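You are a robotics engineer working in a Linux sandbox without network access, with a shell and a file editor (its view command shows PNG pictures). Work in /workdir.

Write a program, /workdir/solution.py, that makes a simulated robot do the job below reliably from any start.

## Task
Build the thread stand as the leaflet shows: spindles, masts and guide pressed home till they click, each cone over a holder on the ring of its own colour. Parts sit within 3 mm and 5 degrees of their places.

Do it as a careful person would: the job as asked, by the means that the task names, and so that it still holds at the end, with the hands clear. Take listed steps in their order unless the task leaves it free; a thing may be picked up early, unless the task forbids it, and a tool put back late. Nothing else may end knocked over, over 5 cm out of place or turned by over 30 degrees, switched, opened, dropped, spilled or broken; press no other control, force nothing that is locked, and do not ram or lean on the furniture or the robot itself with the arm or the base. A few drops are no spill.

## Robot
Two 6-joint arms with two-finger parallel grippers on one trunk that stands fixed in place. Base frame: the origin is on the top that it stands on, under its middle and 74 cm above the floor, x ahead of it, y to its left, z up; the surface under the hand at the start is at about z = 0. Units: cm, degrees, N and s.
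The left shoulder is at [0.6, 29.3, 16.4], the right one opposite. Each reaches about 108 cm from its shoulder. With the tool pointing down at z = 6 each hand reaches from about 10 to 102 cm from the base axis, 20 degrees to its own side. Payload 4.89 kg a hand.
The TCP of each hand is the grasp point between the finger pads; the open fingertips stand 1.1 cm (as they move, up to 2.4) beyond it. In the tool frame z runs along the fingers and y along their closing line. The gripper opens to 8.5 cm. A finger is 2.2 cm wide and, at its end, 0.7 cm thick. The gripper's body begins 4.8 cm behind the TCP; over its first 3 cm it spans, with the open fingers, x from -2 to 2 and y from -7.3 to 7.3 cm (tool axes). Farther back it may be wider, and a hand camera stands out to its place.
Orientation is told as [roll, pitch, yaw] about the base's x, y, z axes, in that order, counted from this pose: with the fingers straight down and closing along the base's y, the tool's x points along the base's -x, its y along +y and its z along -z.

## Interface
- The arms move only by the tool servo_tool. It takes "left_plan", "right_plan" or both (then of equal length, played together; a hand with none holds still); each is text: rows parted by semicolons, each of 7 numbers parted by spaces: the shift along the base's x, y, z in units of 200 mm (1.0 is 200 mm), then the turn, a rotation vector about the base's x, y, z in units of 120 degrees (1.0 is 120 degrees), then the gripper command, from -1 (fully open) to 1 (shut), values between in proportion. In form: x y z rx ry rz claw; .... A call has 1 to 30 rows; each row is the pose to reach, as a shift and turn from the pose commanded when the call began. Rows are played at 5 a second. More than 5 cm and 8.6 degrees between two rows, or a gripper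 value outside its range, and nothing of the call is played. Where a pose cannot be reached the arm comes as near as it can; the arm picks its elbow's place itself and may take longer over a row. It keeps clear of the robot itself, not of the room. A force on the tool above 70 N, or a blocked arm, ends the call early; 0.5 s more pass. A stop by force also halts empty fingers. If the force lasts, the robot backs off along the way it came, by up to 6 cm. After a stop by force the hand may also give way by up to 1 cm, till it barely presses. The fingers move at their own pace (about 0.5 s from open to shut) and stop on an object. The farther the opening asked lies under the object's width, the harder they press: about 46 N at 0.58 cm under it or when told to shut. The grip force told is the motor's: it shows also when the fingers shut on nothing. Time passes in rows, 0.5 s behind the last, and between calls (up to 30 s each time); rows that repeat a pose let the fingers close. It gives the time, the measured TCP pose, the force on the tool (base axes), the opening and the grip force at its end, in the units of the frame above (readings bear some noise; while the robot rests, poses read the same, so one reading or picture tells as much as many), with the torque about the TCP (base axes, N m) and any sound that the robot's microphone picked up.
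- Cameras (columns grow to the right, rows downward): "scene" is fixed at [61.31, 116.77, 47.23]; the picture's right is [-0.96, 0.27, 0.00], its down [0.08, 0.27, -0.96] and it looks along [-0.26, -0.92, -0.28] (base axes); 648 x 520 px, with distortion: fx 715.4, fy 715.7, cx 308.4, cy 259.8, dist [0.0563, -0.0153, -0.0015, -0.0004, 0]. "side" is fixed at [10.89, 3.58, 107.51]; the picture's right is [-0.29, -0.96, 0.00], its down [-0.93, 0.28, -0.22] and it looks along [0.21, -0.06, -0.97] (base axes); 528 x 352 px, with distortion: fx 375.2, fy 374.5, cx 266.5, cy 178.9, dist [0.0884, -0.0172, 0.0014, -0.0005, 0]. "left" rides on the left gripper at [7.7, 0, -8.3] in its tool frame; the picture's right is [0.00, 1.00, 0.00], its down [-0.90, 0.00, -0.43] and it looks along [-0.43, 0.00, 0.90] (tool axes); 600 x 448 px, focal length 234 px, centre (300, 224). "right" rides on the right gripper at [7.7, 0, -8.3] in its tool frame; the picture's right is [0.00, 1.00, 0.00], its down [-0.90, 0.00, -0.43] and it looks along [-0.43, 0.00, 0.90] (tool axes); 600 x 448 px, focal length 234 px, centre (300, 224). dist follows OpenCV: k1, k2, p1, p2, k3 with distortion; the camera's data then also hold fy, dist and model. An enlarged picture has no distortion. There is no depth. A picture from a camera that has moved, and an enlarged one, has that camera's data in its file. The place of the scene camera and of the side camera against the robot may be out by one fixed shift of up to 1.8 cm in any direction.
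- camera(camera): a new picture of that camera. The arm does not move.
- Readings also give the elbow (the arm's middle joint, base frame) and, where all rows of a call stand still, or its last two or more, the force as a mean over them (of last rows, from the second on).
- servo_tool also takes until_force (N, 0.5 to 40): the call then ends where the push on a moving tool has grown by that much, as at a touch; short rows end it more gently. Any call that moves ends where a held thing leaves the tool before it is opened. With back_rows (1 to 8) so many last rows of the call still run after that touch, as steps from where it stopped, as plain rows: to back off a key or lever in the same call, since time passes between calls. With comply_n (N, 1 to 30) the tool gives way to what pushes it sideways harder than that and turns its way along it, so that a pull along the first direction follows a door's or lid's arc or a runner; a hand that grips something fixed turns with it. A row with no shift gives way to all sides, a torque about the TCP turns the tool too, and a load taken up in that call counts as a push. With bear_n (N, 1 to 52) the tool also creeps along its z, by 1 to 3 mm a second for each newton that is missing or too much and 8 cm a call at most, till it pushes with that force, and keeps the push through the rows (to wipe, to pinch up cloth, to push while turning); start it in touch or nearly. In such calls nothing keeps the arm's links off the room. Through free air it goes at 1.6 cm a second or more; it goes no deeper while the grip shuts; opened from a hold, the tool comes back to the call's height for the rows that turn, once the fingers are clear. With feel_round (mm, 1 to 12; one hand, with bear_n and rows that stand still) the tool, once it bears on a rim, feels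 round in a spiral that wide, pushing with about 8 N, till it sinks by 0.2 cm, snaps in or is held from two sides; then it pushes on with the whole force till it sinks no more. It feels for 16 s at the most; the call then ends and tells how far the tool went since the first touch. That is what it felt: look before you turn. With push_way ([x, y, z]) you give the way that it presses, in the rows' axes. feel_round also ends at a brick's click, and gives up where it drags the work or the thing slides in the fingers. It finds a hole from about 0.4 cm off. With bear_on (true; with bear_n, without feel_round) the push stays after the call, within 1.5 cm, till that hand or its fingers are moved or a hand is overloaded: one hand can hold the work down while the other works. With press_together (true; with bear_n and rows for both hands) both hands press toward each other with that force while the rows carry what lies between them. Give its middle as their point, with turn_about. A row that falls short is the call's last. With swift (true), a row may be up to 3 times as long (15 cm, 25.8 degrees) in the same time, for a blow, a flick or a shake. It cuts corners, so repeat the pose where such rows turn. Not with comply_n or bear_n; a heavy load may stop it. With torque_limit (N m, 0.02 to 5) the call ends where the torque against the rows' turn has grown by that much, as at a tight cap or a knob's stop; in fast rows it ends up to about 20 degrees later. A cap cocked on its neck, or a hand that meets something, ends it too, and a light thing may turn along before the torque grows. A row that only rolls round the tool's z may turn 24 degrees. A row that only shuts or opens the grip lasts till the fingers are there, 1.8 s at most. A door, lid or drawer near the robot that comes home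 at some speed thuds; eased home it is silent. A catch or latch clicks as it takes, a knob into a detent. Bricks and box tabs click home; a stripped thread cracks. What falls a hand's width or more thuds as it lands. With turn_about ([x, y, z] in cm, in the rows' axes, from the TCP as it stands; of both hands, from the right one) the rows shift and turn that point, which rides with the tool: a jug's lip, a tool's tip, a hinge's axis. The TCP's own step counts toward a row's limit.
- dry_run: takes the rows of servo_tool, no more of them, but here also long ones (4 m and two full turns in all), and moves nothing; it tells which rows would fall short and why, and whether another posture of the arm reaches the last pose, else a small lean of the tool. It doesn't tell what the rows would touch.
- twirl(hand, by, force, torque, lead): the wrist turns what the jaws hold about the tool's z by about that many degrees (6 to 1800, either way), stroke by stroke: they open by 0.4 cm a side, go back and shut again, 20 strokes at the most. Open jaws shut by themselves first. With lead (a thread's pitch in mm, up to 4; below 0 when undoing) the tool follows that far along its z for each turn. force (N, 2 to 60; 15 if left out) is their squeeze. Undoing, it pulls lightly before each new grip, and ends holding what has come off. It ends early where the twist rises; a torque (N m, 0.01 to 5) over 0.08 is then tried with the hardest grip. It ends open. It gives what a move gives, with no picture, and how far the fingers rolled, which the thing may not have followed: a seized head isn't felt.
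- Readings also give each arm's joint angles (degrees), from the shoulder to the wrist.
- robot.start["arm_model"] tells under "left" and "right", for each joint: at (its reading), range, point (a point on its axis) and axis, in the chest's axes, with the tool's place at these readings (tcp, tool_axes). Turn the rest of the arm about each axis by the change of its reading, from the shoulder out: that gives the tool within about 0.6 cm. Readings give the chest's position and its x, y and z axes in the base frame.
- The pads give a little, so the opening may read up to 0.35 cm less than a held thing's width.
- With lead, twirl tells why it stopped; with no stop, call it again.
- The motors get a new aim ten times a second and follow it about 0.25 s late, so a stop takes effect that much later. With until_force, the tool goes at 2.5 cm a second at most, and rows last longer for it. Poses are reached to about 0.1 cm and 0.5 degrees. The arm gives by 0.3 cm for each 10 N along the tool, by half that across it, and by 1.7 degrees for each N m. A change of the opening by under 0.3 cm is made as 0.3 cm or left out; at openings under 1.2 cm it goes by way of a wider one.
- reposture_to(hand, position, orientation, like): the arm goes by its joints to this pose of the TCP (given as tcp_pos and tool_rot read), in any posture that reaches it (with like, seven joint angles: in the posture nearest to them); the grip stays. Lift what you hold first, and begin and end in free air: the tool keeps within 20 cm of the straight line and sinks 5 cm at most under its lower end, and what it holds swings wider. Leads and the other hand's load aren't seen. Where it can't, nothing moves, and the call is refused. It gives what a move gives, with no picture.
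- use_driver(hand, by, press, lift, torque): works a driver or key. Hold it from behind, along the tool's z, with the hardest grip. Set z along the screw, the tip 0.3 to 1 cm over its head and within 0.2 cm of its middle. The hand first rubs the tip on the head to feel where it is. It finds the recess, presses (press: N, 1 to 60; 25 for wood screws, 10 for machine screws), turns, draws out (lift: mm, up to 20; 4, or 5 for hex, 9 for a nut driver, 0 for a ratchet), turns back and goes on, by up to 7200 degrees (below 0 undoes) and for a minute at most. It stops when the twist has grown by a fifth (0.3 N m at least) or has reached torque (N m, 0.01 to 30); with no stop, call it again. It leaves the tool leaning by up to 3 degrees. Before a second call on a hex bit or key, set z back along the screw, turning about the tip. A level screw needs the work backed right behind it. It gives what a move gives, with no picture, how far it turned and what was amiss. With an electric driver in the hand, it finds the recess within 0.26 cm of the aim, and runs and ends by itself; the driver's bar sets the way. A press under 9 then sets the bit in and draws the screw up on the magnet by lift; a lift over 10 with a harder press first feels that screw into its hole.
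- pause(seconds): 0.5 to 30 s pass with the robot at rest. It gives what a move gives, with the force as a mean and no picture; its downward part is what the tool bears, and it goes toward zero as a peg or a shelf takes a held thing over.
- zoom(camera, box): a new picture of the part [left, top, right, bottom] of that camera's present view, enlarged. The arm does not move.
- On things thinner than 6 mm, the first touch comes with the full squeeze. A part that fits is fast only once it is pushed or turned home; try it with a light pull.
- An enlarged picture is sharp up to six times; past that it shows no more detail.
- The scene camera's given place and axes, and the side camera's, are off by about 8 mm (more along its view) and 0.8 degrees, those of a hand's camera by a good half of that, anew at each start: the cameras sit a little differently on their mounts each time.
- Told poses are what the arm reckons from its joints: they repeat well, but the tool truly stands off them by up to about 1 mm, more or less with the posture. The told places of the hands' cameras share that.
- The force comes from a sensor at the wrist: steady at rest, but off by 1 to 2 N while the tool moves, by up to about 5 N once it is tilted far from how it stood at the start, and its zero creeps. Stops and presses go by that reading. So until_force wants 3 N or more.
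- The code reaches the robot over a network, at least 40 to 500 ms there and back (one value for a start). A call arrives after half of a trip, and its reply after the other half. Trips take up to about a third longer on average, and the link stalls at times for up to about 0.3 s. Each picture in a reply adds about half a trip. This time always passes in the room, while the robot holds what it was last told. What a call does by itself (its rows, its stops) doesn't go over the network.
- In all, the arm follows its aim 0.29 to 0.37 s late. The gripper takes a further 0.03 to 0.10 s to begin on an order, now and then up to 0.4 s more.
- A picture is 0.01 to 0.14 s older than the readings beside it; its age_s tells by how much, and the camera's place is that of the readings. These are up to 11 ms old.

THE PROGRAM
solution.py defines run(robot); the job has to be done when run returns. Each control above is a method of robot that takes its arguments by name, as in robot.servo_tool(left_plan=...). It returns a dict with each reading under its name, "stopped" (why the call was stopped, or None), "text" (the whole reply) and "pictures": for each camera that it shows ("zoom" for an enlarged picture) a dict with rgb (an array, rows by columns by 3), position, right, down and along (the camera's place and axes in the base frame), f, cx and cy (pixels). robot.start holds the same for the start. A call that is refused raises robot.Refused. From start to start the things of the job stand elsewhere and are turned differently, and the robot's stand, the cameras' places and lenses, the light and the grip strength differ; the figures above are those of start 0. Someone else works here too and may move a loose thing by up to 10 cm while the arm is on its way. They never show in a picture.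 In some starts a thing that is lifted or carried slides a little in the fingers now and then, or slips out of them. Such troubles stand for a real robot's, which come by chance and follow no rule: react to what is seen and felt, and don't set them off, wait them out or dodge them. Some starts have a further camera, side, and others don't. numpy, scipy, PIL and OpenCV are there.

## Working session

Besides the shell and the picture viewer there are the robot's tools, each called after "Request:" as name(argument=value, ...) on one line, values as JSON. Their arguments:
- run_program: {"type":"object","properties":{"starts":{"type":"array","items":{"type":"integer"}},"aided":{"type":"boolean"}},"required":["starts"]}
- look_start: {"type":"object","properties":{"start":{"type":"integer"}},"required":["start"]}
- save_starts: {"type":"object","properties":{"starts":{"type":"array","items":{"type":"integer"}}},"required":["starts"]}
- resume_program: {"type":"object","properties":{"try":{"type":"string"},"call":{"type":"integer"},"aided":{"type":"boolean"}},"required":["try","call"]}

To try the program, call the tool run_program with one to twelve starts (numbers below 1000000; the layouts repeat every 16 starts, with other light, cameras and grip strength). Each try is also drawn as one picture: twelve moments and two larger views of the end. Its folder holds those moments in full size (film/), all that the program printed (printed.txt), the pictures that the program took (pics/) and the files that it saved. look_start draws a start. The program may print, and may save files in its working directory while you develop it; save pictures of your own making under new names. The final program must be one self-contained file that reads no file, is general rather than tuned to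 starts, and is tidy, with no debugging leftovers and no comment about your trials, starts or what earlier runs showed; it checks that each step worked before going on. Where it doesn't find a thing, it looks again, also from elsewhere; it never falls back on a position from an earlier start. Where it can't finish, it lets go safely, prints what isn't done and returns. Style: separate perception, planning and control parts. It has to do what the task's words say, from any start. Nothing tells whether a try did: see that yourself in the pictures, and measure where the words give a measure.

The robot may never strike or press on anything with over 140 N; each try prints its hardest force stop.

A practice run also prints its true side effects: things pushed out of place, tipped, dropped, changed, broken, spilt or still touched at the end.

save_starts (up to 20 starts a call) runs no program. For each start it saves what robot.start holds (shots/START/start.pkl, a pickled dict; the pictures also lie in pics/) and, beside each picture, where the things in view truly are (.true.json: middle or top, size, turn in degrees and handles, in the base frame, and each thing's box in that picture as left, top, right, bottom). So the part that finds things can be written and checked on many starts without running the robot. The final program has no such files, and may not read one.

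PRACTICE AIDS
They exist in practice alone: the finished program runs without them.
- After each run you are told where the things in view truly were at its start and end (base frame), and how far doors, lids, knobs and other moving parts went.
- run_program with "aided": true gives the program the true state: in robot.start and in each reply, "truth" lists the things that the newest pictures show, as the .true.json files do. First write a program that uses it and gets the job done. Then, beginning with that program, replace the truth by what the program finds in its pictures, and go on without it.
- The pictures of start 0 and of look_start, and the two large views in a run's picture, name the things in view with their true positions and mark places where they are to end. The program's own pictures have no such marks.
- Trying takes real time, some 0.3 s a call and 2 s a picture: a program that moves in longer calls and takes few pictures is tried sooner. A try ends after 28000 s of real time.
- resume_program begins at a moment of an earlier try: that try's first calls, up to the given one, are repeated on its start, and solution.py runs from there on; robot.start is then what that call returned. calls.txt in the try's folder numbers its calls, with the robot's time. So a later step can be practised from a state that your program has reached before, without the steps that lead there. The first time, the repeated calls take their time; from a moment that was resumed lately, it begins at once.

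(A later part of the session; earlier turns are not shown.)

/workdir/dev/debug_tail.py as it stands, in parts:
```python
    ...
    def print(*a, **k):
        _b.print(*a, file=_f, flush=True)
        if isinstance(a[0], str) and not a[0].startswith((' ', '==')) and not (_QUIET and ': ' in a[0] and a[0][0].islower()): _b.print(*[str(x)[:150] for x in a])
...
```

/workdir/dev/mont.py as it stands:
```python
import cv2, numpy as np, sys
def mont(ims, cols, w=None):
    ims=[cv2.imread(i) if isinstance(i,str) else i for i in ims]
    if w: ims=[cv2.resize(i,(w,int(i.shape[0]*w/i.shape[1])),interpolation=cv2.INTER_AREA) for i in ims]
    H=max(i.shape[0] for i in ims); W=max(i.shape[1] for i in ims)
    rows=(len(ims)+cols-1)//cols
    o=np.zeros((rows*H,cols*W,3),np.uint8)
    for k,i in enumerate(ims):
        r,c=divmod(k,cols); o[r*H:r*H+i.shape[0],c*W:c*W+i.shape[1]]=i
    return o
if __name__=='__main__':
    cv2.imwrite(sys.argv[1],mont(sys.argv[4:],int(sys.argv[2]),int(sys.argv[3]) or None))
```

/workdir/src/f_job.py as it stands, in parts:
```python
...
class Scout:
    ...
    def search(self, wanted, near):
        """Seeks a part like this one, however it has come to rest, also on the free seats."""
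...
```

Request:
run_program(starts=[16,17,18,19,20,21,22,23,24,25], aided=true)

```text
start 16: the program ran to its end; ended at 841 s after 556 calls; force stops 0; side effects: none; picture: runs/012_start16/film.png
truly, at the start (base frame, cm): thread stand base middle [26.5, -4.4, 1.8], turned -23.0 degrees; cone holder middle [8.4, -21.3, 1.8], turned 81.0 degrees; thread cone middle [44.0, -7.1, 5.1], turned 35.0 degrees; cone holder middle [28.7, -33.5, 2.6], turned 144.0 degrees; thread cone middle [38.9, 40.0, 5.6], turned 120.0 degrees; cone holder middle [18.8, -41.6, 2.2], turned 33.0 degrees; thread cone middle [35.7, 21.4, 5.9], turned 170.0 degrees; cone holder middle [27.2, -45.8, 2.6], turned 110.0 degrees; thread cone middle [53.4, 23.3, 5.6], turned -102.0 degrees; spindle middle [34.5, -24.6, 4.9], turned 90.0 degrees; spindle middle [34.5, -31.2, 4.9], turned 90.0 degrees; spindle middle [34.5, -37.8, 4.9], turned 90.0 degrees; spindle middle [34.5, -44.4, 4.9], turned 90.0 degrees; thick mast middle [44.0, -29.0, 7.0], turned -90.0 degrees; thin mast middle [44.0, -40.0, 6.7], turned -90.0 degrees; thread guide middle [8.1, 23.0, 1.6], turned -91.0 degrees
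truly, at the end (base frame, cm): thread stand base middle [26.4, -4.4, 1.8], turned -22.0 degrees; cone holder middle [29.1, -10.7, 4.4], turned 14.0 degrees; thread cone middle [20.2, -7.1, 6.5], turned -1.0 degrees; cone holder middle [23.8, 1.9, 4.4], turned 153.0 degrees; thread cone middle [29.0, -10.8, 6.5], turned -11.0 degrees; cone holder middle [32.7, -1.8, 4.4], turned 79.0 degrees; thread cone middle [32.7, -1.7, 6.5], turned 178.0 degrees; cone holder middle [20.2, -7.0, 4.4], turned 156.0 degrees; thread cone middle [23.8, 1.8, 6.5], turned -144.0 degrees; spindle middle [23.8, 1.9, 5.5], turned 81.0 degrees; spindle middle [32.7, -1.8, 5.5], turned 94.0 degrees; spindle middle [20.2, -7.0, 5.5], turned 98.0 degrees; spindle middle [29.0, -10.7, 5.5], turned 115.0 degrees; thick mast middle [26.4, -4.4, 7.6], turned -111.0 degrees; thin mast middle [26.4, -4.4, 17.3], turned -113.0 degrees; thread guide middle [26.4, -4.4, 23.4], turned -22.0 degrees
spindle on the red ring: it has slipped from the fingers
The thread stand is built.
VERDICT filled 15/15 worst 0.13 bad []
END calls 555 t 840.3 real 1165

start 17: the program ran to its end; ended at 696 s after 452 calls; force stops 0; side effects: none; picture: runs/012_start17/film.png
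truly, at the start (base frame, cm): thread stand base middle [27.7, 0.9, 1.8], turned -77.0 degrees; cone holder middle [28.9, -15.5, 2.6], turned -34.0 degrees; thread cone middle [39.9, 17.9, 5.9], turned -37.0 degrees; cone holder middle [26.8, -27.6, 2.6], turned 85.0 degrees; thread cone middle [34.5, 45.3, 5.6], turned -60.0 degrees; cone holder middle [18.5, -31.6, 2.3], turned -109.0 degrees; thread cone middle [38.9, 29.1, 5.9], turned -37.0 degrees; cone holder middle [18.4, -18.1, 2.3], turned -18.0 degrees; thread cone middle [45.6, 40.5, 5.9], turned 91.0 degrees; spindle middle [33.8, -19.3, 4.9], turned 90.0 degrees; spindle middle [33.8, -25.9, 4.9], turned 90.0 degrees; spindle middle [33.9, -32.5, 4.9], turned 90.0 degrees; spindle middle [33.9, -39.1, 4.9], turned 90.0 degrees; thick mast middle [43.3, -23.7, 7.0], turned -90.0 degrees; thin mast middle [43.4, -34.7, 6.7], turned -90.0 degrees; thread guide middle [11.4, 26.9, 1.6], turned 28.0 degrees
truly, at the end (base frame, cm): thread stand base middle [27.7, 0.8, 1.8], turned -77.0 degrees; cone holder middle [31.2, 6.7, 4.4], turned -65.0 degrees; thread cone middle [21.8, 4.4, 6.5], turned -25.0 degrees; cone holder middle [21.8, 4.4, 4.4], turned 91.0 degrees; thread cone middle [24.1, -5.0, 6.5], turned -124.0 degrees; cone holder middle [33.5, -2.7, 4.4], turned 87.0 degrees; thread cone middle [33.5, -2.7, 6.5], turned -47.0 degrees; cone holder middle [24.1, -5.0, 4.4], turned -20.0 degrees; thread cone middle [31.2, 6.7, 6.5], turned 102.0 degrees; spindle middle [31.2, 6.6, 5.5], turned 71.0 degrees; spindle middle [21.9, 4.4, 5.5], turned 91.0 degrees; spindle middle [24.1, -4.9, 5.5], turned 107.0 degrees; spindle middle [33.4, -2.7, 5.5], turned 106.0 degrees; thick mast middle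 [27.7, 0.8, 7.6], turned -77.0 degrees; thin mast middle [27.7, 0.8, 17.3], turned -76.0 degrees; thread guide middle [27.7, 0.8, 23.4], turned -76.0 degrees
cone on the blue ring: it has slipped from the fingers
The thread stand is built.
VERDICT filled 15/15 worst 0.14 bad []
END calls 451 t 695.6 real 952

start 18: the program ran to its end; ended at 784 s after 516 calls; force stops 0; side effects: none; picture: runs/012_start18/film.png
truly, at the start (base frame, cm): thread stand base middle [26.7, -0.4, 1.8], turned 0.0 degrees; cone holder middle [19.6, -13.2, 2.2], turned -127.0 degrees; thread cone middle [45.1, 7.0, 5.1], turned -102.0 degrees; cone holder middle [28.8, -25.6, 2.6], turned -156.0 degrees; thread cone middle [31.7, 41.4, 5.9], turned 71.0 degrees; cone holder middle [23.3, -31.0, 2.6], turned -91.0 degrees; thread cone middle [44.5, 42.6, 5.9], turned 62.0 degrees; cone holder middle [7.1, -16.8, 1.8], turned -33.0 degrees; thread cone middle [53.2, 34.3, 5.7], turned -91.0 degrees; spindle middle [34.5, -19.6, 4.9], turned 90.0 degrees; spindle middle [34.5, -26.2, 4.9], turned 90.0 degrees; spindle middle [34.5, -32.8, 4.9], turned 90.0 degrees; spindle middle [34.5, -39.4, 4.9], turned 90.0 degrees; thick mast middle [44.0, -24.0, 7.0], turned -90.0 degrees; thin mast middle [44.0, -35.0, 6.7], turned -90.0 degrees; thread guide middle [8.3, 24.3, 1.6], turned -170.0 degrees
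truly, at the end (base frame, cm): thread stand base middle [26.7, -0.4, 1.8], turned 0.0 degrees; cone holder middle [21.8, -5.2, 4.4], turned -51.0 degrees; thread cone middle [21.9, -5.3, 6.5], turned -63.0 degrees; cone holder middle [31.4, 4.3, 4.4], turned -152.0 degrees; thread cone middle [31.4, -5.2, 6.5], turned 27.0 degrees; cone holder middle [31.5, -5.3, 4.4], turned -113.0 degrees; thread cone middle [31.4, 4.4, 6.5], turned 60.0 degrees; cone holder middle [21.9, 4.3, 4.4], turned -91.0 degrees; thread cone middle [21.9, 4.3, 6.5], turned -89.0 degrees; thick mast middle [26.7, -0.4, 7.6], turned -90.0 degrees; thin mast middle [26.7, -0.4, 17.3], turned -90.0 degrees; thread guide middle [26.7, -0.4, 23.4], turned 91.0 degrees; parts board middle [36.0, -29.5, 1.2], turned -90.0 degrees; parts board middle [36.0, 28.5, 0.4], turned -90.0 degrees; fabric bolt middle [65.0, -43.9, 9.0], turned -87.0 degrees; fabric bolt middle [65.0, -43.1, 5.4], turned -90.0 degrees
The thread stand is built.
VERDICT filled 15/15 worst 0.15 bad []
END calls 515 t 783.9 real 1161

start 19: the program ran to its end; ended at 733 s after 466 calls; force stops 0; side effects: none; picture: runs/012_start19/film.png
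truly, at the start (base frame, cm): thread stand base middle [28.4, 4.1, 1.8], turned 142.0 degrees; cone holder middle [23.0, -11.5, 2.6], turned -170.0 degrees; thread cone middle [45.6, 24.8, 5.9], turned -6.0 degrees; cone holder middle [16.7, -19.8, 1.8], turned 168.0 degrees; thread cone middle [34.3, 35.8, 5.9], turned -13.0 degrees; cone holder middle [24.2, -26.3, 2.6], turned -143.0 degrees; thread cone middle [45.1, 48.8, 5.9], turned -109.0 degrees; cone holder middle [18.6, -34.8, 2.2], turned 37.0 degrees; thread cone middle [44.2, 34.9, 5.9], turned 7.0 degrees; spindle middle [34.5, -14.6, 4.9], turned 90.0 degrees; spindle middle [34.5, -21.2, 4.9], turned 90.0 degrees; spindle middle [34.5, -27.8, 4.9], turned 90.0 degrees; spindle middle [34.5, -34.4, 4.9], turned 90.0 degrees; thick mast middle [44.0, -19.0, 7.0], turned -90.0 degrees; thin mast middle [44.0, -30.0, 6.7], turned -90.0 degrees; thread guide middle [21.1, 37.8, 2.4], turned 171.0 degrees
truly, at the end (base frame, cm): thread stand base middle [28.4, 4.1, 1.8], turned 142.0 degrees; cone holder middle [27.6, 10.9, 4.4], turned 152.0 degrees; thread cone middle [35.1, 4.9, 6.5], turned -3.0 degrees; cone holder middle [29.2, -2.6, 4.4], turned -154.0 degrees; thread cone middle [27.6, 10.9, 6.5], turned -85.0 degrees; cone holder middle [21.6, 3.3, 4.4], turned -166.0 degrees; thread cone middle [21.5, 3.3, 6.5], turned -132.0 degrees; cone holder middle [35.1, 4.9, 4.4], turned 126.0 degrees; thread cone middle [29.1, -2.5, 6.5], turned -63.0 degrees; spindle middle [35.1, 4.9, 5.5], turned 102.0 degrees; thick mast middle [28.4, 4.1, 7.6], turned -128.0 degrees; thin mast middle [28.4, 4.1, 17.3], turned -128.0 degrees; thread guide middle [28.4, 4.1, 23.4], turned -38.0 degrees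; parts board middle [34.2, 34.4, 0.4], turned -86.0 degrees; parts board middle [36.0, -24.5, 1.2], turned -90.0 degrees; fabric bolt middle [65.0, -38.9, 9.0], turned -87.0 degrees
cone on the red ring: it has slipped from the fingers
The thread stand is built.
VERDICT filled 15/15 worst 0.17 bad []
END calls 465 t 733.0 real 1026

start 20: the program ran to its end; ended at 646 s after 475 calls; force stops 0; side effects: none; picture: runs/012_start20/film.png
truly, at the start (base frame, cm): thread stand base middle [40.6, -1.3, 1.8], turned 5.0 degrees; cone holder middle [7.9, -27.1, 1.8], turned 124.0 degrees; thread cone middle [43.7, 15.0, 5.9], turned 62.0 degrees; cone holder middle [29.6, -32.7, 2.6], turned -164.0 degrees; thread cone middle [39.0, 34.7, 5.9], turned -35.0 degrees; cone holder middle [17.6, -31.3, 1.8], turned -111.0 degrees; thread cone middle [47.7, 40.3, 5.9], turned -101.0 degrees; cone holder middle [20.4, -12.8, 2.2], turned -162.0 degrees; thread cone middle [44.6, 25.9, 5.9], turned -89.0 degrees; spindle middle [34.5, -19.6, 4.9], turned 90.0 degrees; spindle middle [34.5, -26.2, 4.9], turned 90.0 degrees; spindle middle [34.5, -32.8, 4.9], turned 90.0 degrees; spindle middle [34.5, -39.4, 4.9], turned 90.0 degrees; thick mast middle [44.0, -24.0, 7.0], turned -90.0 degrees; thin mast middle [44.0, -35.0, 6.7], turned -90.0 degrees; thread guide middle [11.7, 26.0, 1.6], turned -62.0 degrees
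truly, at the end (base frame, cm): thread stand base middle [40.6, -1.3, 1.8], turned 5.0 degrees; cone holder middle [45.8, -5.7, 4.4], turned 57.0 degrees; thread cone middle [36.2, -6.5, 6.5], turned 95.0 degrees; cone holder middle [45.0, 3.9, 4.4], turned -146.0 degrees; thread cone middle [45.7, -5.7, 6.5], turned -60.0 degrees; cone holder middle [36.2, -6.5, 4.4], turned 176.0 degrees; thread cone middle [44.9, 3.9, 6.5], turned -94.0 degrees; cone holder middle [35.4, 3.1, 4.4], turned 108.0 degrees; thread cone middle [35.4, 3.1, 6.5], turned -100.0 degrees; spindle middle [44.9, 3.9, 5.5], turned 78.0 degrees; spindle middle [35.4, 3.1, 5.5], turned 93.0 degrees; spindle middle [36.2, -6.5, 5.5], turned 111.0 degrees; spindle middle [45.7, -5.7, 5.5], turned 126.0 degrees; thick mast middle [40.6, -1.3, 7.6], turned -84.0 degrees; thin mast middle [40.6, -1.3, 17.3], turned -85.0 degrees; thread guide middle [40.6, -1.3, 23.4], turned -175.0 degrees
cone on the blue ring: it is no longer where it was seen
The thread stand is built.
VERDICT filled 15/15 worst 0.09 bad []
END calls 474 t 645.9 real 943

start 21: the program ran to its end; ended at 652 s after 443 calls; force stops 0; side effects: none; picture: runs/012_start21/film.png
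truly, at the start (base frame, cm): thread stand base middle [33.0, 0.8, 1.8], turned -84.0 degrees; cone holder middle [22.4, -12.6, 1.8], turned 165.0 degrees; thread cone middle [47.5, 16.5, 5.9], turned 1.0 degrees; cone holder middle [17.8, -25.4, 1.8], turned -1.0 degrees; thread cone middle [40.7, 33.8, 5.9], turned -59.0 degrees; cone holder middle [23.8, -29.9, 2.6], turned -112.0 degrees; thread cone middle [43.6, 44.6, 5.6], turned -18.0 degrees; cone holder middle [23.0, -40.4, 2.6], turned -152.0 degrees; thread cone middle [46.1, 24.8, 5.9], turned 72.0 degrees; spindle middle [34.5, -19.6, 4.9], turned 90.0 degrees; spindle middle [34.5, -26.2, 4.9], turned 90.0 degrees; spindle middle [34.5, -32.8, 4.9], turned 90.0 degrees; spindle middle [34.5, -39.4, 4.9], turned 90.0 degrees; thick mast middle [44.0, -24.0, 7.0], turned -90.0 degrees; thin mast middle [44.0, -35.0, 6.7], turned -90.0 degrees; thread guide middle [23.9, 35.1, 2.4], turned -122.0 degrees
truly, at the end (base frame, cm): thread stand base middle [33.0, 0.8, 1.8], turned -84.0 degrees; cone holder middle [37.3, 6.1, 4.4], turned 129.0 degrees; thread cone middle [27.7, 5.1, 6.5], turned 5.0 degrees; cone holder middle [28.7, -4.5, 4.4], turned -50.0 degrees; thread cone middle [28.7, -4.5, 6.5], turned -58.0 degrees; cone holder middle [27.7, 5.1, 4.4], turned -113.0 degrees; thread cone middle [38.3, -3.6, 6.5], turned -120.0 degrees; cone holder middle [38.3, -3.5, 4.4], turned 13.0 degrees; thread cone middle [37.3, 6.1, 6.5], turned 121.0 degrees; spindle middle [37.2, 6.1, 5.5], turned 82.0 degrees; spindle middle [27.7, 5.1, 5.5], turned 96.0 degrees; spindle middle [28.7, -4.5, 5.5], turned 100.0 degrees; spindle middle [38.3, -3.4, 5.5], turned 115.0 degrees; thick mast middle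 [33.0, 0.8, 7.6], turned -84.0 degrees; thin mast middle [33.0, 0.8, 17.3], turned -84.0 degrees; thread guide middle [33.0, 0.8, 23.4], turned -84.0 degrees
The thread stand is built.
VERDICT filled 15/15 worst 0.12 bad []
END calls 442 t 652.1 real 918

start 22: the program ran to its end; ended at 682 s after 449 calls; force stops 0; side effects: none; picture: runs/012_start22/film.png
truly, at the start (base frame, cm): thread stand base middle [36.8, -0.1, 1.8], turned 36.0 degrees; cone holder middle [22.1, -18.4, 2.6], turned -143.0 degrees; thread cone middle [36.0, 18.5, 5.9], turned 90.0 degrees; cone holder middle [26.8, -29.2, 2.6], turned -125.0 degrees; thread cone middle [41.6, 44.7, 5.7], turned 28.0 degrees; cone holder middle [17.5, -31.7, 2.2], turned -124.0 degrees; thread cone middle [53.2, 35.4, 5.7], turned 53.0 degrees; cone holder middle [20.4, -39.9, 2.6], turned -70.0 degrees; thread cone middle [48.3, 25.1, 5.9], turned 6.0 degrees; spindle middle [34.1, -22.6, 4.9], turned 85.0 degrees; spindle middle [33.5, -29.2, 4.9], turned 85.0 degrees; spindle middle [33.0, -35.7, 4.9], turned 85.0 degrees; spindle middle [32.4, -42.3, 4.9], turned 85.0 degrees; thick mast middle [43.2, -27.8, 7.0], turned -95.0 degrees; thin mast middle [42.2, -38.7, 6.7], turned -95.0 degrees; thread guide middle [19.7, 28.3, 2.2], turned -112.0 degrees
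truly, at the end (base frame, cm): thread stand base middle [36.8, -0.1, 1.8], turned 36.0 degrees; cone holder middle [37.9, 6.5, 4.4], turned -168.0 degrees; thread cone middle [35.7, -6.9, 6.5], turned 154.0 degrees; cone holder middle [30.1, 1.0, 4.4], turned -119.0 degrees; thread cone middle [43.5, -1.3, 6.5], turned -66.0 degrees; cone holder middle [43.4, -1.2, 4.4], turned 91.0 degrees; thread cone middle [37.9, 6.6, 6.5], turned 104.0 degrees; cone holder middle [35.7, -6.8, 4.4], turned 68.0 degrees; thread cone middle [30.1, 1.0, 6.5], turned 7.0 degrees; spindle middle [37.9, 6.6, 5.5], turned 76.0 degrees; spindle middle [30.1, 1.0, 5.5], turned 90.0 degrees; spindle middle [35.7, -6.8, 5.5], turned 106.0 degrees; spindle middle [43.5, -1.2, 5.5], turned 123.0 degrees; thick mast middle [36.8, -0.1, 7.6], turned -54.0 degrees; thin mast middle [36.8, -0.1, 17.3], turned -55.0 degrees; thread guide middle [36.8, -0.1, 23.4], turned -54.0 degrees
The thread stand is built.
VERDICT filled 15/15 worst 0.10 bad []
END calls 448 t 681.6 real 955

start 23: the program ran to its end; ended at 639 s after 449 calls; force stops 0; side effects: none; picture: runs/012_start23/film.png
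truly, at the start (base frame, cm): thread stand base middle [25.4, 1.1, 1.8], turned 87.0 degrees; cone holder middle [3.6, -18.6, 1.8], turned -42.0 degrees; thread cone middle [31.5, 19.1, 5.9], turned -92.0 degrees; cone holder middle [25.4, -21.7, 2.6], turned 102.0 degrees; thread cone middle [32.1, 47.6, 5.9], turned -45.0 degrees; cone holder middle [21.4, -31.9, 2.6], turned -76.0 degrees; thread cone middle [42.3, 37.9, 5.9], turned 169.0 degrees; cone holder middle [0.1, -28.0, 1.8], turned -167.0 degrees; thread cone middle [39.5, 28.8, 5.9], turned 90.0 degrees; spindle middle [29.5, -14.6, 4.9], turned 90.0 degrees; spindle middle [29.5, -21.2, 4.9], turned 90.0 degrees; spindle middle [29.5, -27.8, 4.9], turned 90.0 degrees; spindle middle [29.5, -34.4, 4.9], turned 90.0 degrees; thick mast middle [39.0, -19.0, 7.0], turned -90.0 degrees; thin mast middle [39.0, -30.0, 6.7], turned -90.0 degrees; thread guide middle [18.6, 30.6, 2.4], turned -80.0 degrees
truly, at the end (base frame, cm): thread stand base middle [25.4, 1.1, 1.8], turned 87.0 degrees; cone holder middle [20.4, -3.6, 4.4], turned -129.0 degrees; thread cone middle [29.9, -3.9, 6.5], turned -95.0 degrees; cone holder middle [30.4, 5.6, 4.4], turned 91.0 degrees; thread cone middle [30.4, 5.6, 6.5], turned -74.0 degrees; cone holder middle [20.9, 6.1, 4.4], turned -133.0 degrees; thread cone middle [20.8, 6.1, 6.5], turned 135.0 degrees; thread cone middle [20.4, -3.5, 6.5], turned 104.0 degrees; spindle middle [30.4, 5.6, 5.5], turned 55.0 degrees; spindle middle [20.8, 6.1, 5.5], turned 69.0 degrees; spindle middle [20.4, -3.5, 5.5], turned 90.0 degrees; spindle middle [29.9, -4.0, 5.5], turned 106.0 degrees; thick mast middle [25.4, 1.1, 7.6], turned -93.0 degrees; thin mast middle [25.4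, 1.1, 17.3], turned -91.0 degrees; thread guide middle [25.4, 1.1, 23.4], turned -3.0 degrees; parts board middle [31.0, 33.5, 0.4], turned -90.0 degrees
The thread stand is built.
VERDICT filled 15/15 worst 0.13 bad []
END calls 448 t 639.2 real 945

start 24: the program ran to its end; ended at 685 s after 456 calls; force stops 0; side effects: none; picture: runs/012_start24/film.png
truly, at the start (base frame, cm): thread stand base middle [30.4, -0.6, 1.8], turned -82.0 degrees; cone holder middle [18.6, -41.9, 2.2], turned 41.0 degrees; thread cone middle [46.6, 4.0, 5.1], turned -63.0 degrees; cone holder middle [24.1, -27.7, 2.6], turned -10.0 degrees; thread cone middle [33.4, 17.9, 5.9], turned 81.0 degrees; cone holder middle [17.6, -27.3, 1.8], turned -129.0 degrees; thread cone middle [47.2, 40.0, 5.9], turned -8.0 degrees; cone holder middle [28.3, -37.9, 2.6], turned 110.0 degrees; thread cone middle [38.6, 27.6, 5.9], turned -34.0 degrees; spindle middle [34.5, -19.6, 4.9], turned 90.0 degrees; spindle middle [34.5, -26.2, 4.9], turned 90.0 degrees; spindle middle [34.5, -32.8, 4.9], turned 90.0 degrees; spindle middle [34.5, -39.4, 4.9], turned 90.0 degrees; thick mast middle [44.0, -24.0, 7.0], turned -90.0 degrees; thin mast middle [44.0, -35.0, 6.7], turned -90.0 degrees; thread guide middle [21.9, 33.0, 2.4], turned 36.0 degrees
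truly, at the end (base frame, cm): thread stand base middle [30.4, -0.6, 1.8], turned -82.0 degrees; cone holder middle [35.9, -4.6, 4.4], turned 9.0 degrees; thread cone middle [25.0, 3.5, 6.5], turned -37.0 degrees; cone holder middle [34.5, 4.8, 4.4], turned -16.0 degrees; thread cone middle [26.4, -6.0, 6.5], turned 123.0 degrees; cone holder middle [26.4, -6.0, 4.4], turned 164.0 degrees; thread cone middle [35.9, -4.6, 6.5], turned -29.0 degrees; cone holder middle [25.0, 3.4, 4.4], turned 133.0 degrees; thread cone middle [34.5, 4.9, 6.5], turned 1.0 degrees; spindle middle [34.4, 4.9, 5.5], turned 71.0 degrees; spindle middle [25.0, 3.5, 5.5], turned 83.0 degrees; spindle middle [26.3, -6.0, 5.5], turned 103.0 degrees; spindle middle [35.8, -4.6, 5.5], turned 105.0 degrees; thick mast middle [30.4, -0.6, 7.6], turned -83.0 degrees; thin mast middle [30.4, -0.6, 17.3], turned -82.0 degrees; thread guide middle [30.4, -0.6, 23.4], turned 98.0 degrees
cone on the green ring: it is no longer where it was seen
The thread stand is built.
VERDICT filled 15/15 worst 0.08 bad []
END calls 455 t 685.1 real 991

start 25: the program ran to its end; ended at 837 s after 446 calls; force stops 0; side effects: none; picture: runs/012_start25/film.png
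truly, at the start (base frame, cm): thread stand base middle [25.8, -1.0, 1.8], turned -172.0 degrees; cone holder middle [20.5, -16.5, 2.6], turned 148.0 degrees; thread cone middle [41.7, 17.8, 5.9], turned 49.0 degrees; cone holder middle [28.5, -30.8, 2.6], turned -132.0 degrees; thread cone middle [45.5, 43.8, 5.9], turned -151.0 degrees; cone holder middle [16.8, -32.3, 1.8], turned 111.0 degrees; thread cone middle [35.0, 43.0, 5.9], turned 75.0 degrees; cone holder middle [28.0, -37.5, 2.6], turned 48.0 degrees; thread cone middle [34.1, 28.6, 5.9], turned 8.0 degrees; spindle middle [34.5, -19.6, 4.9], turned 90.0 degrees; spindle middle [34.5, -26.2, 4.9], turned 90.0 degrees; spindle middle [34.5, -32.8, 4.9], turned 90.0 degrees; spindle middle [34.5, -39.4, 4.9], turned 90.0 degrees; thick mast middle [44.0, -24.0, 7.0], turned -90.0 degrees; thin mast middle [44.0, -35.0, 6.7], turned -90.0 degrees; thread guide middle [19.6, 33.7, 2.4], turned 58.0 degrees
truly, at the end (base frame, cm): thread stand base middle [25.8, -1.0, 1.8], turned -172.0 degrees; cone holder middle [29.8, 4.5, 4.4], turned 119.0 degrees; thread cone middle [29.9, 4.4, 6.5], turned 90.0 degrees; cone holder middle [20.3, 3.1, 4.4], turned -91.0 degrees; thread cone middle [20.3, 3.3, 6.5], turned 169.0 degrees; cone holder middle [31.3, -5.1, 4.4], turned -94.0 degrees; thread cone middle [21.8, -6.5, 6.5], turned 70.0 degrees; cone holder middle [21.7, -6.4, 4.4], turned 71.0 degrees; thread cone middle [31.2, -5.2, 6.5], turned 1.0 degrees; spindle middle [29.9, 4.5, 5.5], turned 81.0 degrees; spindle middle [20.4, 3.1, 5.5], turned 84.0 degrees; spindle middle [21.8, -6.4, 5.5], turned 100.0 degrees; spindle middle [31.3, -5.0, 5.5], turned 102.0 degrees; thick mast middle [25.8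, -1.0, 7.6], turned -82.0 degrees; thin mast middle [25.8, -1.0, 17.3], turned -82.0 degrees; thread guide middle [25.8, -1.0, 23.4], turned -82.0 degrees
The thread stand is built.
VERDICT filled 15/15 worst 0.27 bad []
END calls 445 t 836.1 real 1160
```

```bash
cd /workdir && grep -h "measure_released" runs/012_start*/log.txt | awk '{print}' | cut -c1-200 | grep " cone sup" | sed -n 33,40p; grep -n "==" runs/012_start25/log.txt runs/012_start18/log.txt runs/012_start16/log.txt| cut -c1-120
```

```text
  #328 measure_released cone sup [0.83 0.79] moved [ 0.03  0.02  0.04  0.21 -0.28 -1.13] [34.5   4.86  6.56] tilt 0.4 ERR [-0.   -0.04  0.06] true tilt 0 cpu 0.1
  #353 measure_released cone sup [0.78 0.72] moved [ 0.03  0.04  0.01  0.12 -0.2   1.38] [24.99  3.48  6.52] tilt 0.3 ERR [-0.01 -0.02  0.02] true tilt 0 cpu 0.1
  #378 measure_released cone sup [0.79 0.73] moved [ 0.05  0.    0.02  0.2  -0.15 -0.42] [26.42 -6.03  6.52] tilt 0.3 ERR [ 0.02 -0.03  0.02] true tilt 0 cpu 0.1
  #404 measure_released cone sup [0.78 0.78] moved [ 0.04  0.03  0.04  0.02 -0.34 -1.16] [35.88 -4.63  6.57] tilt 0.4 ERR [-0.02 -0.03  0.07] true tilt 0 cpu 0.1
  #311 measure_released cone sup [0.85 0.75] moved [ 0.02 -0.07  0.05  0.24 -0.17  2.3 ] [29.89  4.41  6.57] tilt 0.3 ERR [-0.01  0.01  0.07] true tilt 0 cpu 0.1
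  #336 measure_released cone sup [0.82 0.8 ] moved [-0.01  0.12  0.02  0.04 -0.2   2.4 ] [20.34  3.23  6.53] tilt 0.2 ERR [ 0.04 -0.07  0.03] true tilt 0 cpu 0.1
  #362 measure_released cone sup [0.79 0.7 ] moved [ 0.01 -0.02  0.05  0.15 -0.08  0.07] [21.78 -6.44  6.57] tilt 0.2 ERR [-0.02  0.06  0.07] true tilt 0 cpu 0.1
  #388 measure_released cone sup [0.8  0.81] moved [-0.06 -0.13  0.05  0.01 -0.23 -3.1 ] [31.21 -5.17  6.58] tilt 0.3 ERR [0.01 0.03 0.08] true tilt 0 cpu 0.1
runs/012_start25/log.txt:25:== spindle on the red ring  (#66 t=100 real=123)
runs/012_start25/log.txt:35:== spindle on the yellow ring  (#89 t=142 real=172)
runs/012_start25/log.txt:46:== spindle on the blue ring  (#112 t=181 real=217)
runs/012_start25/log.txt:57:== spindle on the green ring  (#134 t=220 real=266)
runs/012_start25/log.txt:68:== cone holder on the red ring  (#157 t=260 real=322)
runs/012_start25/log.txt:81:== cone holder on the yellow ring  (#183 t=302 real=390)
runs/012_start25/log.txt:94:== cone holder on the blue ring  (#208 t=350 real=454)
runs/012_start25/log.txt:106:== cone holder on the green ring  (#233 t=398 real=525)
runs/012_start25/log.txt:119:== thick mast  (#260 t=453 real=602)
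runs/012_start25/log.txt:130:== cone on the red ring  (#283 t=501 real=664)
runs/012_start25/log.txt:144:== cone on the yellow ring  (#311 t=553 real=739)
runs/012_start25/log.txt:158:== cone on the blue ring  (#336 t=606 real=816)
runs/012_start25/log.txt:172:== cone on the green ring  (#362 t=660 real=896)
runs/012_start25/log.txt:186:== thin mast  (#388 t=713 real=975)
runs/012_start25/log.txt:197:== guide  (#412 t=768 real=1053)
runs/012_start18/log.txt:57:== spindle on the blue ring  (#117 t=133 real=192)
runs/012_start18/log.txt:68:== spindle on the green ring  (#141 t=174 real=237)
runs/012_start18/log.txt:78:== spindle on the red ring  (#162 t=205 real=275)
runs/012_start18/log.txt:89:== spindle on the yellow ring  (#184 t=238 real=321)
runs/012_start18/log.txt:99:== cone holder on the blue ring  (#205 t=270 real=371)
runs/012_start18/log.txt:112:== cone holder on the green ring  (#231 t=308 real=429)
runs/012_start18/log.txt:125:== cone holder on the red ring  (#256 t=349 real=485)
runs/012_start18/log.txt:138:== cone holder on the yellow ring  (#286 t=400 real=551)
runs/012_start18/log.txt:151:== thick mast  (#315 t=446 real=621)
runs/012_start18/log.txt:163:== cone on the blue ring  (#339 t=489 real=685)
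runs/012_start18/log.txt:177:== cone on the green ring  (#367 t=536 real=755)
runs/012_start18/log.txt:191:== cone on the red ring  (#392 t=581 real=825)
runs/012_start18/log.txt:205:== cone on the yellow ring  (#418 t=623 real=882)
runs/012_start18/log.txt:219:== thin mast  (#446 t=666 real=945)
runs/012_start18/log.txt:230:== guide  (#471 t=709 real=1016)
runs/012_start16/log.txt:68:== spindle on the green ring  (#135 t=151 real=214)
runs/012_start16/log.txt:78:== spindle on the red ring  (#158 t=189 real=254)
runs/012_start16/log.txt:95:== spindle on the yellow ring  (#195 t=244 real=325)
runs/012_start16/log.txt:105:== spindle on the blue ring  (#216 t=275 real=371)
runs/012_start16/log.txt:114:== cone holder on the green ring  (#243 t=319 real=424)
runs/012_start16/log.txt:127:== cone holder on the red ring  (#273 t=371 real=487)
runs/012_start16/log.txt:140:== cone holder on the yellow ring  (#299 t=415 real=558)
runs/012_start16/log.txt:153:== cone holder on the blue ring  (#324 t=457 real=617)
runs/012_start16/log.txt:166:== thick mast  (#349 t=498 real=666)
runs/012_start16/log.txt:177:== cone on the green ring  (#372 t=537 real=720)
runs/012_start16/log.txt:191:== cone on the red ring  (#402 t=587 real=791)
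runs/012_start16/log.txt:205:== cone on the yellow ring  (#431 t=634 real=856)
runs/012_start16/log.txt:219:== cone on the blue ring  (#461 t=690 real=927)
runs/012_start16/log.txt:233:== thin mast  (#486 t=727 real=984)
runs/012_start16/log.txt:244:== guide  (#510 t=770 real=1047)
```

```bash
cd /workdir && sed -n 81,93p runs/012_start25/log.txt | cut -c1-220; sed -n 144,157p runs/012_start25/log.txt | cut -c1-220; echo; sed -n 1,68p runs/012_start16/log.txt | cut -c1-150 | grep -v "ERR \[[-0 .0-9]*\] true tilt [0-9]$" | head -60; grep -h "measure_released" runs/012_start*/log.txt | python3 -c "
import sys,re,numpy as np
d={}
for l in sys.stdin:
    k='holder' if 'holder' in l else 'cone'
    m=re.search(r'moved \[(.*?)\]',l); v=np.array(m.group(1).split(),float); d.setdefault(k,[]).append(np.hypot(*v[:2]))
for k in d: print(k,np.round(np.sort(d[k]),2))"
```

```text
== cone holder on the yellow ring  (#183 t=302 real=390)
  #187 confirm cone holder sup [0.85] moved [ 0.06 -0.01 -0.35  0.08  0.2  -0.19] [ 28.47 -30.79   2.57] tilt 0.1 ERR [-0.03  0.01 -0.03] true tilt 0 cpu 0.0
    #189 right {'until_force': 6}  [28.49, -30.78, 4.35] F [0.1, 0.2, 1.0] op 5.24 
  #190 confirm cone holder sup [0.8  0.83] moved [-0.01 -0.    0.01 -0.05 -0.01 -1.2 ] [ 28.46 -30.8    2.59] tilt 0.1 ERR [-0.04  0.   -0.01] true tilt 0 cpu 0.1
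  #190 grip right (1.3, 2.0) posture [ -5.88  21.17   4.35  -0.13   0.15 -41.12] in hand [ 0.01 -0.04  2.26] [ 0.  0. -1.]
    #192 right {'until_force': 25}  [28.47, -30.77, 6.87] F [0.1, 0.6, 0.4] op 3.25 
  #197 locate_stand base sup [0.5  0.45] moved [ 0.08  0.   -0.03 -0.    0.01  0.01] [25.88 -1.01  1.77] tilt 0.0 ERR [ 0.08 -0.01 -0.03] true tilt 0 dyaw 0.5 cpu 2.5
  #198 measure_held cone holder sup [0.88 0.77] moved [-0.02  0.03 -0.01 -0.34  0.31  1.3 ] [20.31  3.06 14.42] tilt 0.5 ERR [ 0.01 -0.04  0.02] true tilt 1 cpu 0.1
    #201 right {'until_force': 5}  [20.35, 3.0, 9.85] F [0.0, 0.0, 1.2] op 3.25 
    #202 right {'until_force': 5}  [20.35, 2.96, 6.19] F [-0.6, 1.0, 2.0] op 3.25 
    #203 right {'until_force': 5} stop [20.35, 2.96, 6.19] F [0.1, 0.8, 0.8] op 3.25 
  #207 locate_stand base sup [0.51 0.57] moved [ 0.1  -0.   -0.03 -0.03 -0.02  0.04] [25.89 -0.99  1.77] tilt 0.0 ERR [ 0.09  0.01 -0.03] true tilt 0 dyaw 0.6 cpu 2.3
  #208 measure_released cone holder sup [0.76 0.7 ] moved [ 0.02 -0.06 -0.01 -0.11 -0.08  0.43] [20.35  2.98  4.37] tilt 0.1 ERR [-0.05 -0.02 -0.03] true tilt 0 cpu 0.1
== cone on the yellow ring  (#311 t=553 real=739)
  #314 confirm cone sup [0.91] moved [ 0.59  0.53 -0.38  1.58 -1.66  1.73] [45.46 43.78  6.03] tilt 0.6 ERR [-0.04 -0.02  0.13] true tilt 0 cpu 0.1
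    #316 left {'until_force': 6}  [45.49, 43.8, 9.13] F [0.3, 0.7, -0.3] op 6.6 
    #317 left {'until_force': 6}  [45.42, 43.76, 8.4] F [-0.2, -0.3, 0.2] op 6.6 
  #318 confirm cone sup [0.91 0.78] moved [ 0.01  0.   -0.06 -0.05  0.02  2.38] [45.47 43.79  5.97] tilt 0.6 ERR [-0.03 -0.01  0.07] true tilt 0 cpu 0.1
  #318 grip left (5.3, 2.2) posture [22.49 37.17  8.4   0.19 -0.12  7.31] in hand [-0.06  0.    2.23] [ 0.01 -0.   -1.  ]
    #320 left {'until_force': 25}  [45.4, 43.7, 10.88] F [1.0, 0.2, -0.6] op 4.44 
  #325 locate_stand base sup [0.7  0.38] moved [-0.08  0.04  0.01  0.01 -0.02 -0.01] [25.76 -0.94  1.81] tilt 0.0 ERR [-0.04  0.06  0.01] true tilt 0 dyaw 0.6 cpu 3.6
  #326 measure_held cone sup [0.65 0.74] moved [-0.03 -0.01 -0.28 -0.21 -0.2   0.71] [20.36  3.05 17.49] tilt 0.5 ERR [-0.04  0.05 -0.01] true tilt 0 cpu 0.5
    #329 left {'until_force': 5}  [20.3, 3.07, 14.09] F [0.0, -0.3, -0.5] op 4.4 
    #330 left {'until_force': 5}  [20.29, 3.13, 10.43] F [0.3, 0.1, -0.4] op 4.4 
    #331 left {'until_force': 5} stop [20.27, 3.24, 9.25] F [0.9, -0.5, -0.1] op 4.4 
  #335 locate_stand base sup [0.47 0.49] moved [-0.07 -0.05  0.02 -0.   -0.01 -0.01] [25.77 -0.97  1.82] tilt 0.0 ERR [-0.03  0.03  0.02] true tilt 0 dyaw 0.6 cpu 3.2
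  #336 measure_released cone sup [0.82 0.8 ] moved [-0.01  0.12  0.02  0.04 -0.2   2.4 ] [20.34  3.23  6.53] tilt 0.2 ERR [ 0.04 -0.07  0.03] true tilt 0 cpu 0.1

  #5 recognise base/0 at [42.6 32.8  2. ] sup 0.16 
  #6 recognise base/0 at [25.  -4.2  2. ] sup 0.96 [26.22 -4.7   1.66] tilt 0.1 ERR [-0.28 -0.3  -0.14] true tilt 0 dyaw 0.3
  calibrate 4 4 [-0.28  0.24  0.15] [-0.15 -0.   -0.02] [26.45 -4.39  1.82] tilt 0.0 ERR [-0.05  0.01  0.02] true tilt 0 dyaw 0.4
  calibrate 4 4 [ 0.35 -0.18  0.45] [-0.27  0.32  0.05] [26.44 -4.36  1.8 ] tilt 0.0 ERR [-0.06  0.04  0.  ] true tilt 0 dyaw 0.3
  #38 recognise spindle/0 at [42.4 -6.8  2. ] sup 0.30 
  #39 recognise spindle/0 at [46.8 -2.4  2. ] sup 0.17 
  #44 recognise cone/0 at [51.3  21.01  4.9 ] sup 0.47 [53.13 22.83  5.87] tilt 10.8 ERR [-0.27 -0.47  0.27] true tilt 14
  #45 recognise cone/0 at [34.93 16.04  4.9 ] sup 0.08 
  #46 recognise thick mast/0 at [42.48 -6.73  2.2 ] sup 0.24 
  #47 recognise thick mast/0 at [ 43.87 -39.74   2.2 ] sup 0.31 
  #48 recognise thick mast/0 at [ 43.67 -29.     2.2 ] sup 0.89 [ 44.2  -28.96   6.78] tilt 0.2 ERR [ 0.2   0.04 -0.22] true tilt 0 dyaw 0.1
  #49 recognise thin mast/0 at [42.48 -6.73  2.2 ] sup 0.20 
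  #50 recognise thin mast/0 at [ 43.87 -39.74   2.2 ] sup 0.82 [ 43.99 -39.96   6.76] tilt 0.3 ERR [-0.01  0.04  0.06] true tilt 0 dyaw -0.4
  #51 recognise cone holder/0 at [64.02 26.69  2.95] sup 0.25 
  #52 recognise cone holder/0 at [ 18.84 -41.47   2.95] sup 0.94 [ 18.82 -41.51   2.35] tilt 16.0 ERR [0.02 0.09 0.15] true tilt 16
  #55 recognise cone holder/0 at [34.62 18.51  2.95] sup 0.27 
  #56 recognise cone holder/0 at [51.75 19.68  2.95] sup 0.28 
  #57 recognise guide/0 at [ 52.74 -11.49   3.35] sup 0.29 
  #58 recognise guide/0 at [51.78  2.18  3.35] sup 0.13 
  #59 recognise guide/0 at [ 51.59 -16.69   3.35] sup 0.23 
  #63 recognise cone/0 at [52.89 23.32  4.9 ] sup 0.78 [53.06 23.31  5.84] tilt 13.6 ERR [-0.34  0.01  0.24] true tilt 14
  #65 recognise cone/0 at [38.56 39.48  4.9 ] sup 0.81 [38.82 39.94  5.83] tilt 12.4 ERR [-0.08 -0.06  0.23] true tilt 13
  #67 recognise cone holder/0 at [41.81 -4.08  2.95] sup 0.12 
  #68 recognise cone holder/0 at [ 8.52 34.26  2.95] sup 0.36 
  #69 recognise cone holder/0 at [ 54.46 -13.62   2.95] sup 0.22 
  #70 recognise guide/0 at [ 8.47 23.24  3.35] sup 0.57 [ 8.1  23.09  1.59] tilt 0.2 ERR [-0.    0.09 -0.01] true tilt 0 dyaw -0.4
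  #71 recognise guide/0 at [63.49 49.98  3.35] sup 0.26 
  #72 recognise guide/0 at [ 51.56 -14.28   3.35] sup 0.24 
  #77 recognise guide/0 at [ 46.89 -27.88   3.35] sup 0.09 
  #78 recognise guide/0 at [ 55.37 -33.09   3.35] sup 0.14 
  #79 recognise guide/0 at [ 4.31 16.44  3.35] sup 0.17 
  #83 recognise guide/0 at [52.45 10.17  3.35] sup 0.17 
  #84 recognise guide/0 at [ 4.3  27.5   3.35] sup 0.21 
  #85 recognise guide/0 at [ 4.11 18.45  3.35] sup 0.21 
  #89 recognise guide/0 at [14.57 16.51  3.35] sup 0.18 
  #90 recognise guide/0 at [ 54.13 -10.7    3.35] sup 0.22 
  #91 recognise guide/0 at [65.13 16.13  3.35] sup 0.20 
  #95 recognise guide/0 at [ 53.91 -19.2    3.35] sup 0.27 
  #96 recognise guide/0 at [53.52  2.21  3.35] sup 0.29 
  #97 recognise guide/0 at [53.72  8.39  3.35] sup 0.27 
  #101 recognise guide/0 at [  7.73 -24.18   3.35] sup 0.19 
  #102 recognise guide/0 at [40.04  3.32  3.35] sup 0.12 
  #103 recognise guide/0 at [ 45.81 -18.61   3.35] sup 0.16 
  #107 recognise guide/0 at [-1.69 52.06  3.35] sup 0.19 
  #108 recognise guide/0 at [23.48  7.28  3.35] sup 0.21 
  #109 recognise guide/0 at [35.59  1.52  3.35] sup 0.23 
  #113 recognise guide/0 at [ 33.89 -10.78   3.35] sup 0.21 
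  #114 recognise guide/0 at [36.97 -2.68  3.35] sup 0.25 
  #115 recognise guide/0 at [ 54.31 -25.42   3.35] sup 0.25 
  #119 recognise guide/0 at [57.76 19.26  3.35] sup 0.25 
  #120 recognise guide/0 at [28.87  5.39  3.35] sup 0.20 
  #121 recognise guide/0 at [54.29 15.02  3.35] sup 0.25 
  #125 recognise guide/0 at [ -5.66 -24.8    3.35] sup 0.20 
  #126 recognise guide/0 at [31.15 22.23  3.35] sup 0.16 
  #127 recognise guide/0 at [17.46 36.87  3.35] sup 0.16 
  #133 recognise guide/0 at [52.11  6.68  3.35] sup 0.19 
  #134 recognise guide/0 at [ -6.82 -19.7    3.35] sup 0.15 
  #135 recognise guide/0 at [52.5   0.52  3.35] sup 0.22 
== spindle on the green ring  (#135 t=151 real=214)
holder [0.01 0.01 0.01 0.01 0.02 0.02 0.02 0.02 0.03 0.03 0.03 0.03 0.04 0.04
 0.04 0.04 0.04 0.04 0.05 0.05 0.05 0.05 0.05 0.05 0.05 0.06 0.06 0.06
 0.06 0.06 0.07 0.07 0.07 0.07 0.07 0.08 0.08 0.08 0.09 0.1 ]
cone [0.01 0.01 0.01 0.01 0.02 0.02 0.03 0.03 0.03 0.04 0.04 0.04 0.04 0.04
 0.05 0.05 0.05 0.05 0.05 0.06 0.06 0.06 0.07 0.07 0.07 0.07 0.08 0.08
 0.08 0.09 0.1  0.1  0.1  0.11 0.12 0.13 0.13 0.13 0.13 0.14]
```

```bash
cd /workdir && cat > dev/u1.py <<'E'
import sys,re,glob,numpy as np
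d={}
for f in sum([glob.glob(f'/workdir/runs/{n}_start*/log.txt') for n in sys.argv[1:]],[]):
  for l in open(f):
    m=re.search(r'recognise (.*?) at \[.*?\] sup ([\d.]+)',l)
    if not m: continue
    e=re.search(r'ERR \[(.*?)\]',l); ok=bool(e) and np.linalg.norm(np.array(e.group(1).split(),float))<1.5
    d.setdefault(m.group(1),([],[]))[ok].append(float(m.group(2)))
for k in sorted(d): print(k,'false',len(d[k][0]),sorted(d[k][0])[-6:],'true',len(d[k][1]),sorted(d[k][1])[:8])
E
python3 dev/u1.py 012 011 010; cat dev/ev.py
```

```text
import pickle,time,sys,json,glob,os
exec(''.join(open(f).read() for f in sorted(glob.glob('/workdir/src/[a-f]_*.py'))))
from mont import mont
np.set_printoptions(suppress=True,linewidth=200,precision=2)
KN={k.name:k for k in (BASE,)+LEAFLET_ORDER}
NAMES = {'spindle':'spindle','cone holder':'cone holder','cone':'thread cone','thick mast':'thick mast','thin mast':'thin mast','guide':'thread guide','base':'thread stand base'}
class Run:
    def __init__(s,n,st='*'):
        s.dir=glob.glob('/workdir/runs/%03d_start%s'%(int(n),st))[0]; s.ev=pickle.load(open(s.dir+'/ev.pkl','rb'))
        fs=sorted((f for f in glob.glob(s.dir+'/pics/*.png') if '/000_' not in f),key=lambda f:int(f.split('/')[-1].split('_')[0]))
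        s.files=dict(zip([e[1] for e in s.ev if e[0]=='call' and e[2] in('camera','zoom')],fs))
    def view(s,d):
        rgb=cv2.imread(s.files[d['n']])[:,:,::-1]
        T=d['told']; v=View(dict(rgb=rgb,right=T[:3,0],down=T[:3,1],along=T[:3,2],position=T[:3,3],f=d['focal'],cx=d['centre'][0]+.5,cy=d['centre'][1]+.5),np.eye(4))
        v.pose=d['pose'].copy(); v.blockers=d['blockers'].astype(float); v.n=d['n']; return v
    def of(s,tag): return [e for e in s.ev if e[0]==tag]
def draw(view,shape,pose,txt='',col=(0,255,0)):
    im=view.rgb[:,:,::-1].copy()
    if pose is not None:
        P,U,_,_=view.outline(shape,pose)[:4]
        for u,ok in zip(U,view.sees(P)): 
            if abs(u).max()<3000: cv2.circle(im,(int(u[0]*8),int(u[1]*8)),6,col if ok else (0,0,255),-1,cv2.LINE_AA,3)
    cv2.putText(im,txt,(5,25),0,.8,(0,255,255),2); return imTraceback (most recent call last):
  File "/workdir/dev/u1.py", line 8, in <module>
    d.setdefault(m.group(1),([],[]))[ok].append(float(m.group(2)))
    ~~~~~~~~~~~~~~~~~~~~~~~~~~~~~~~~^^^^
TypeError: tuple indices must be integers or slices, not numpy.bool
```

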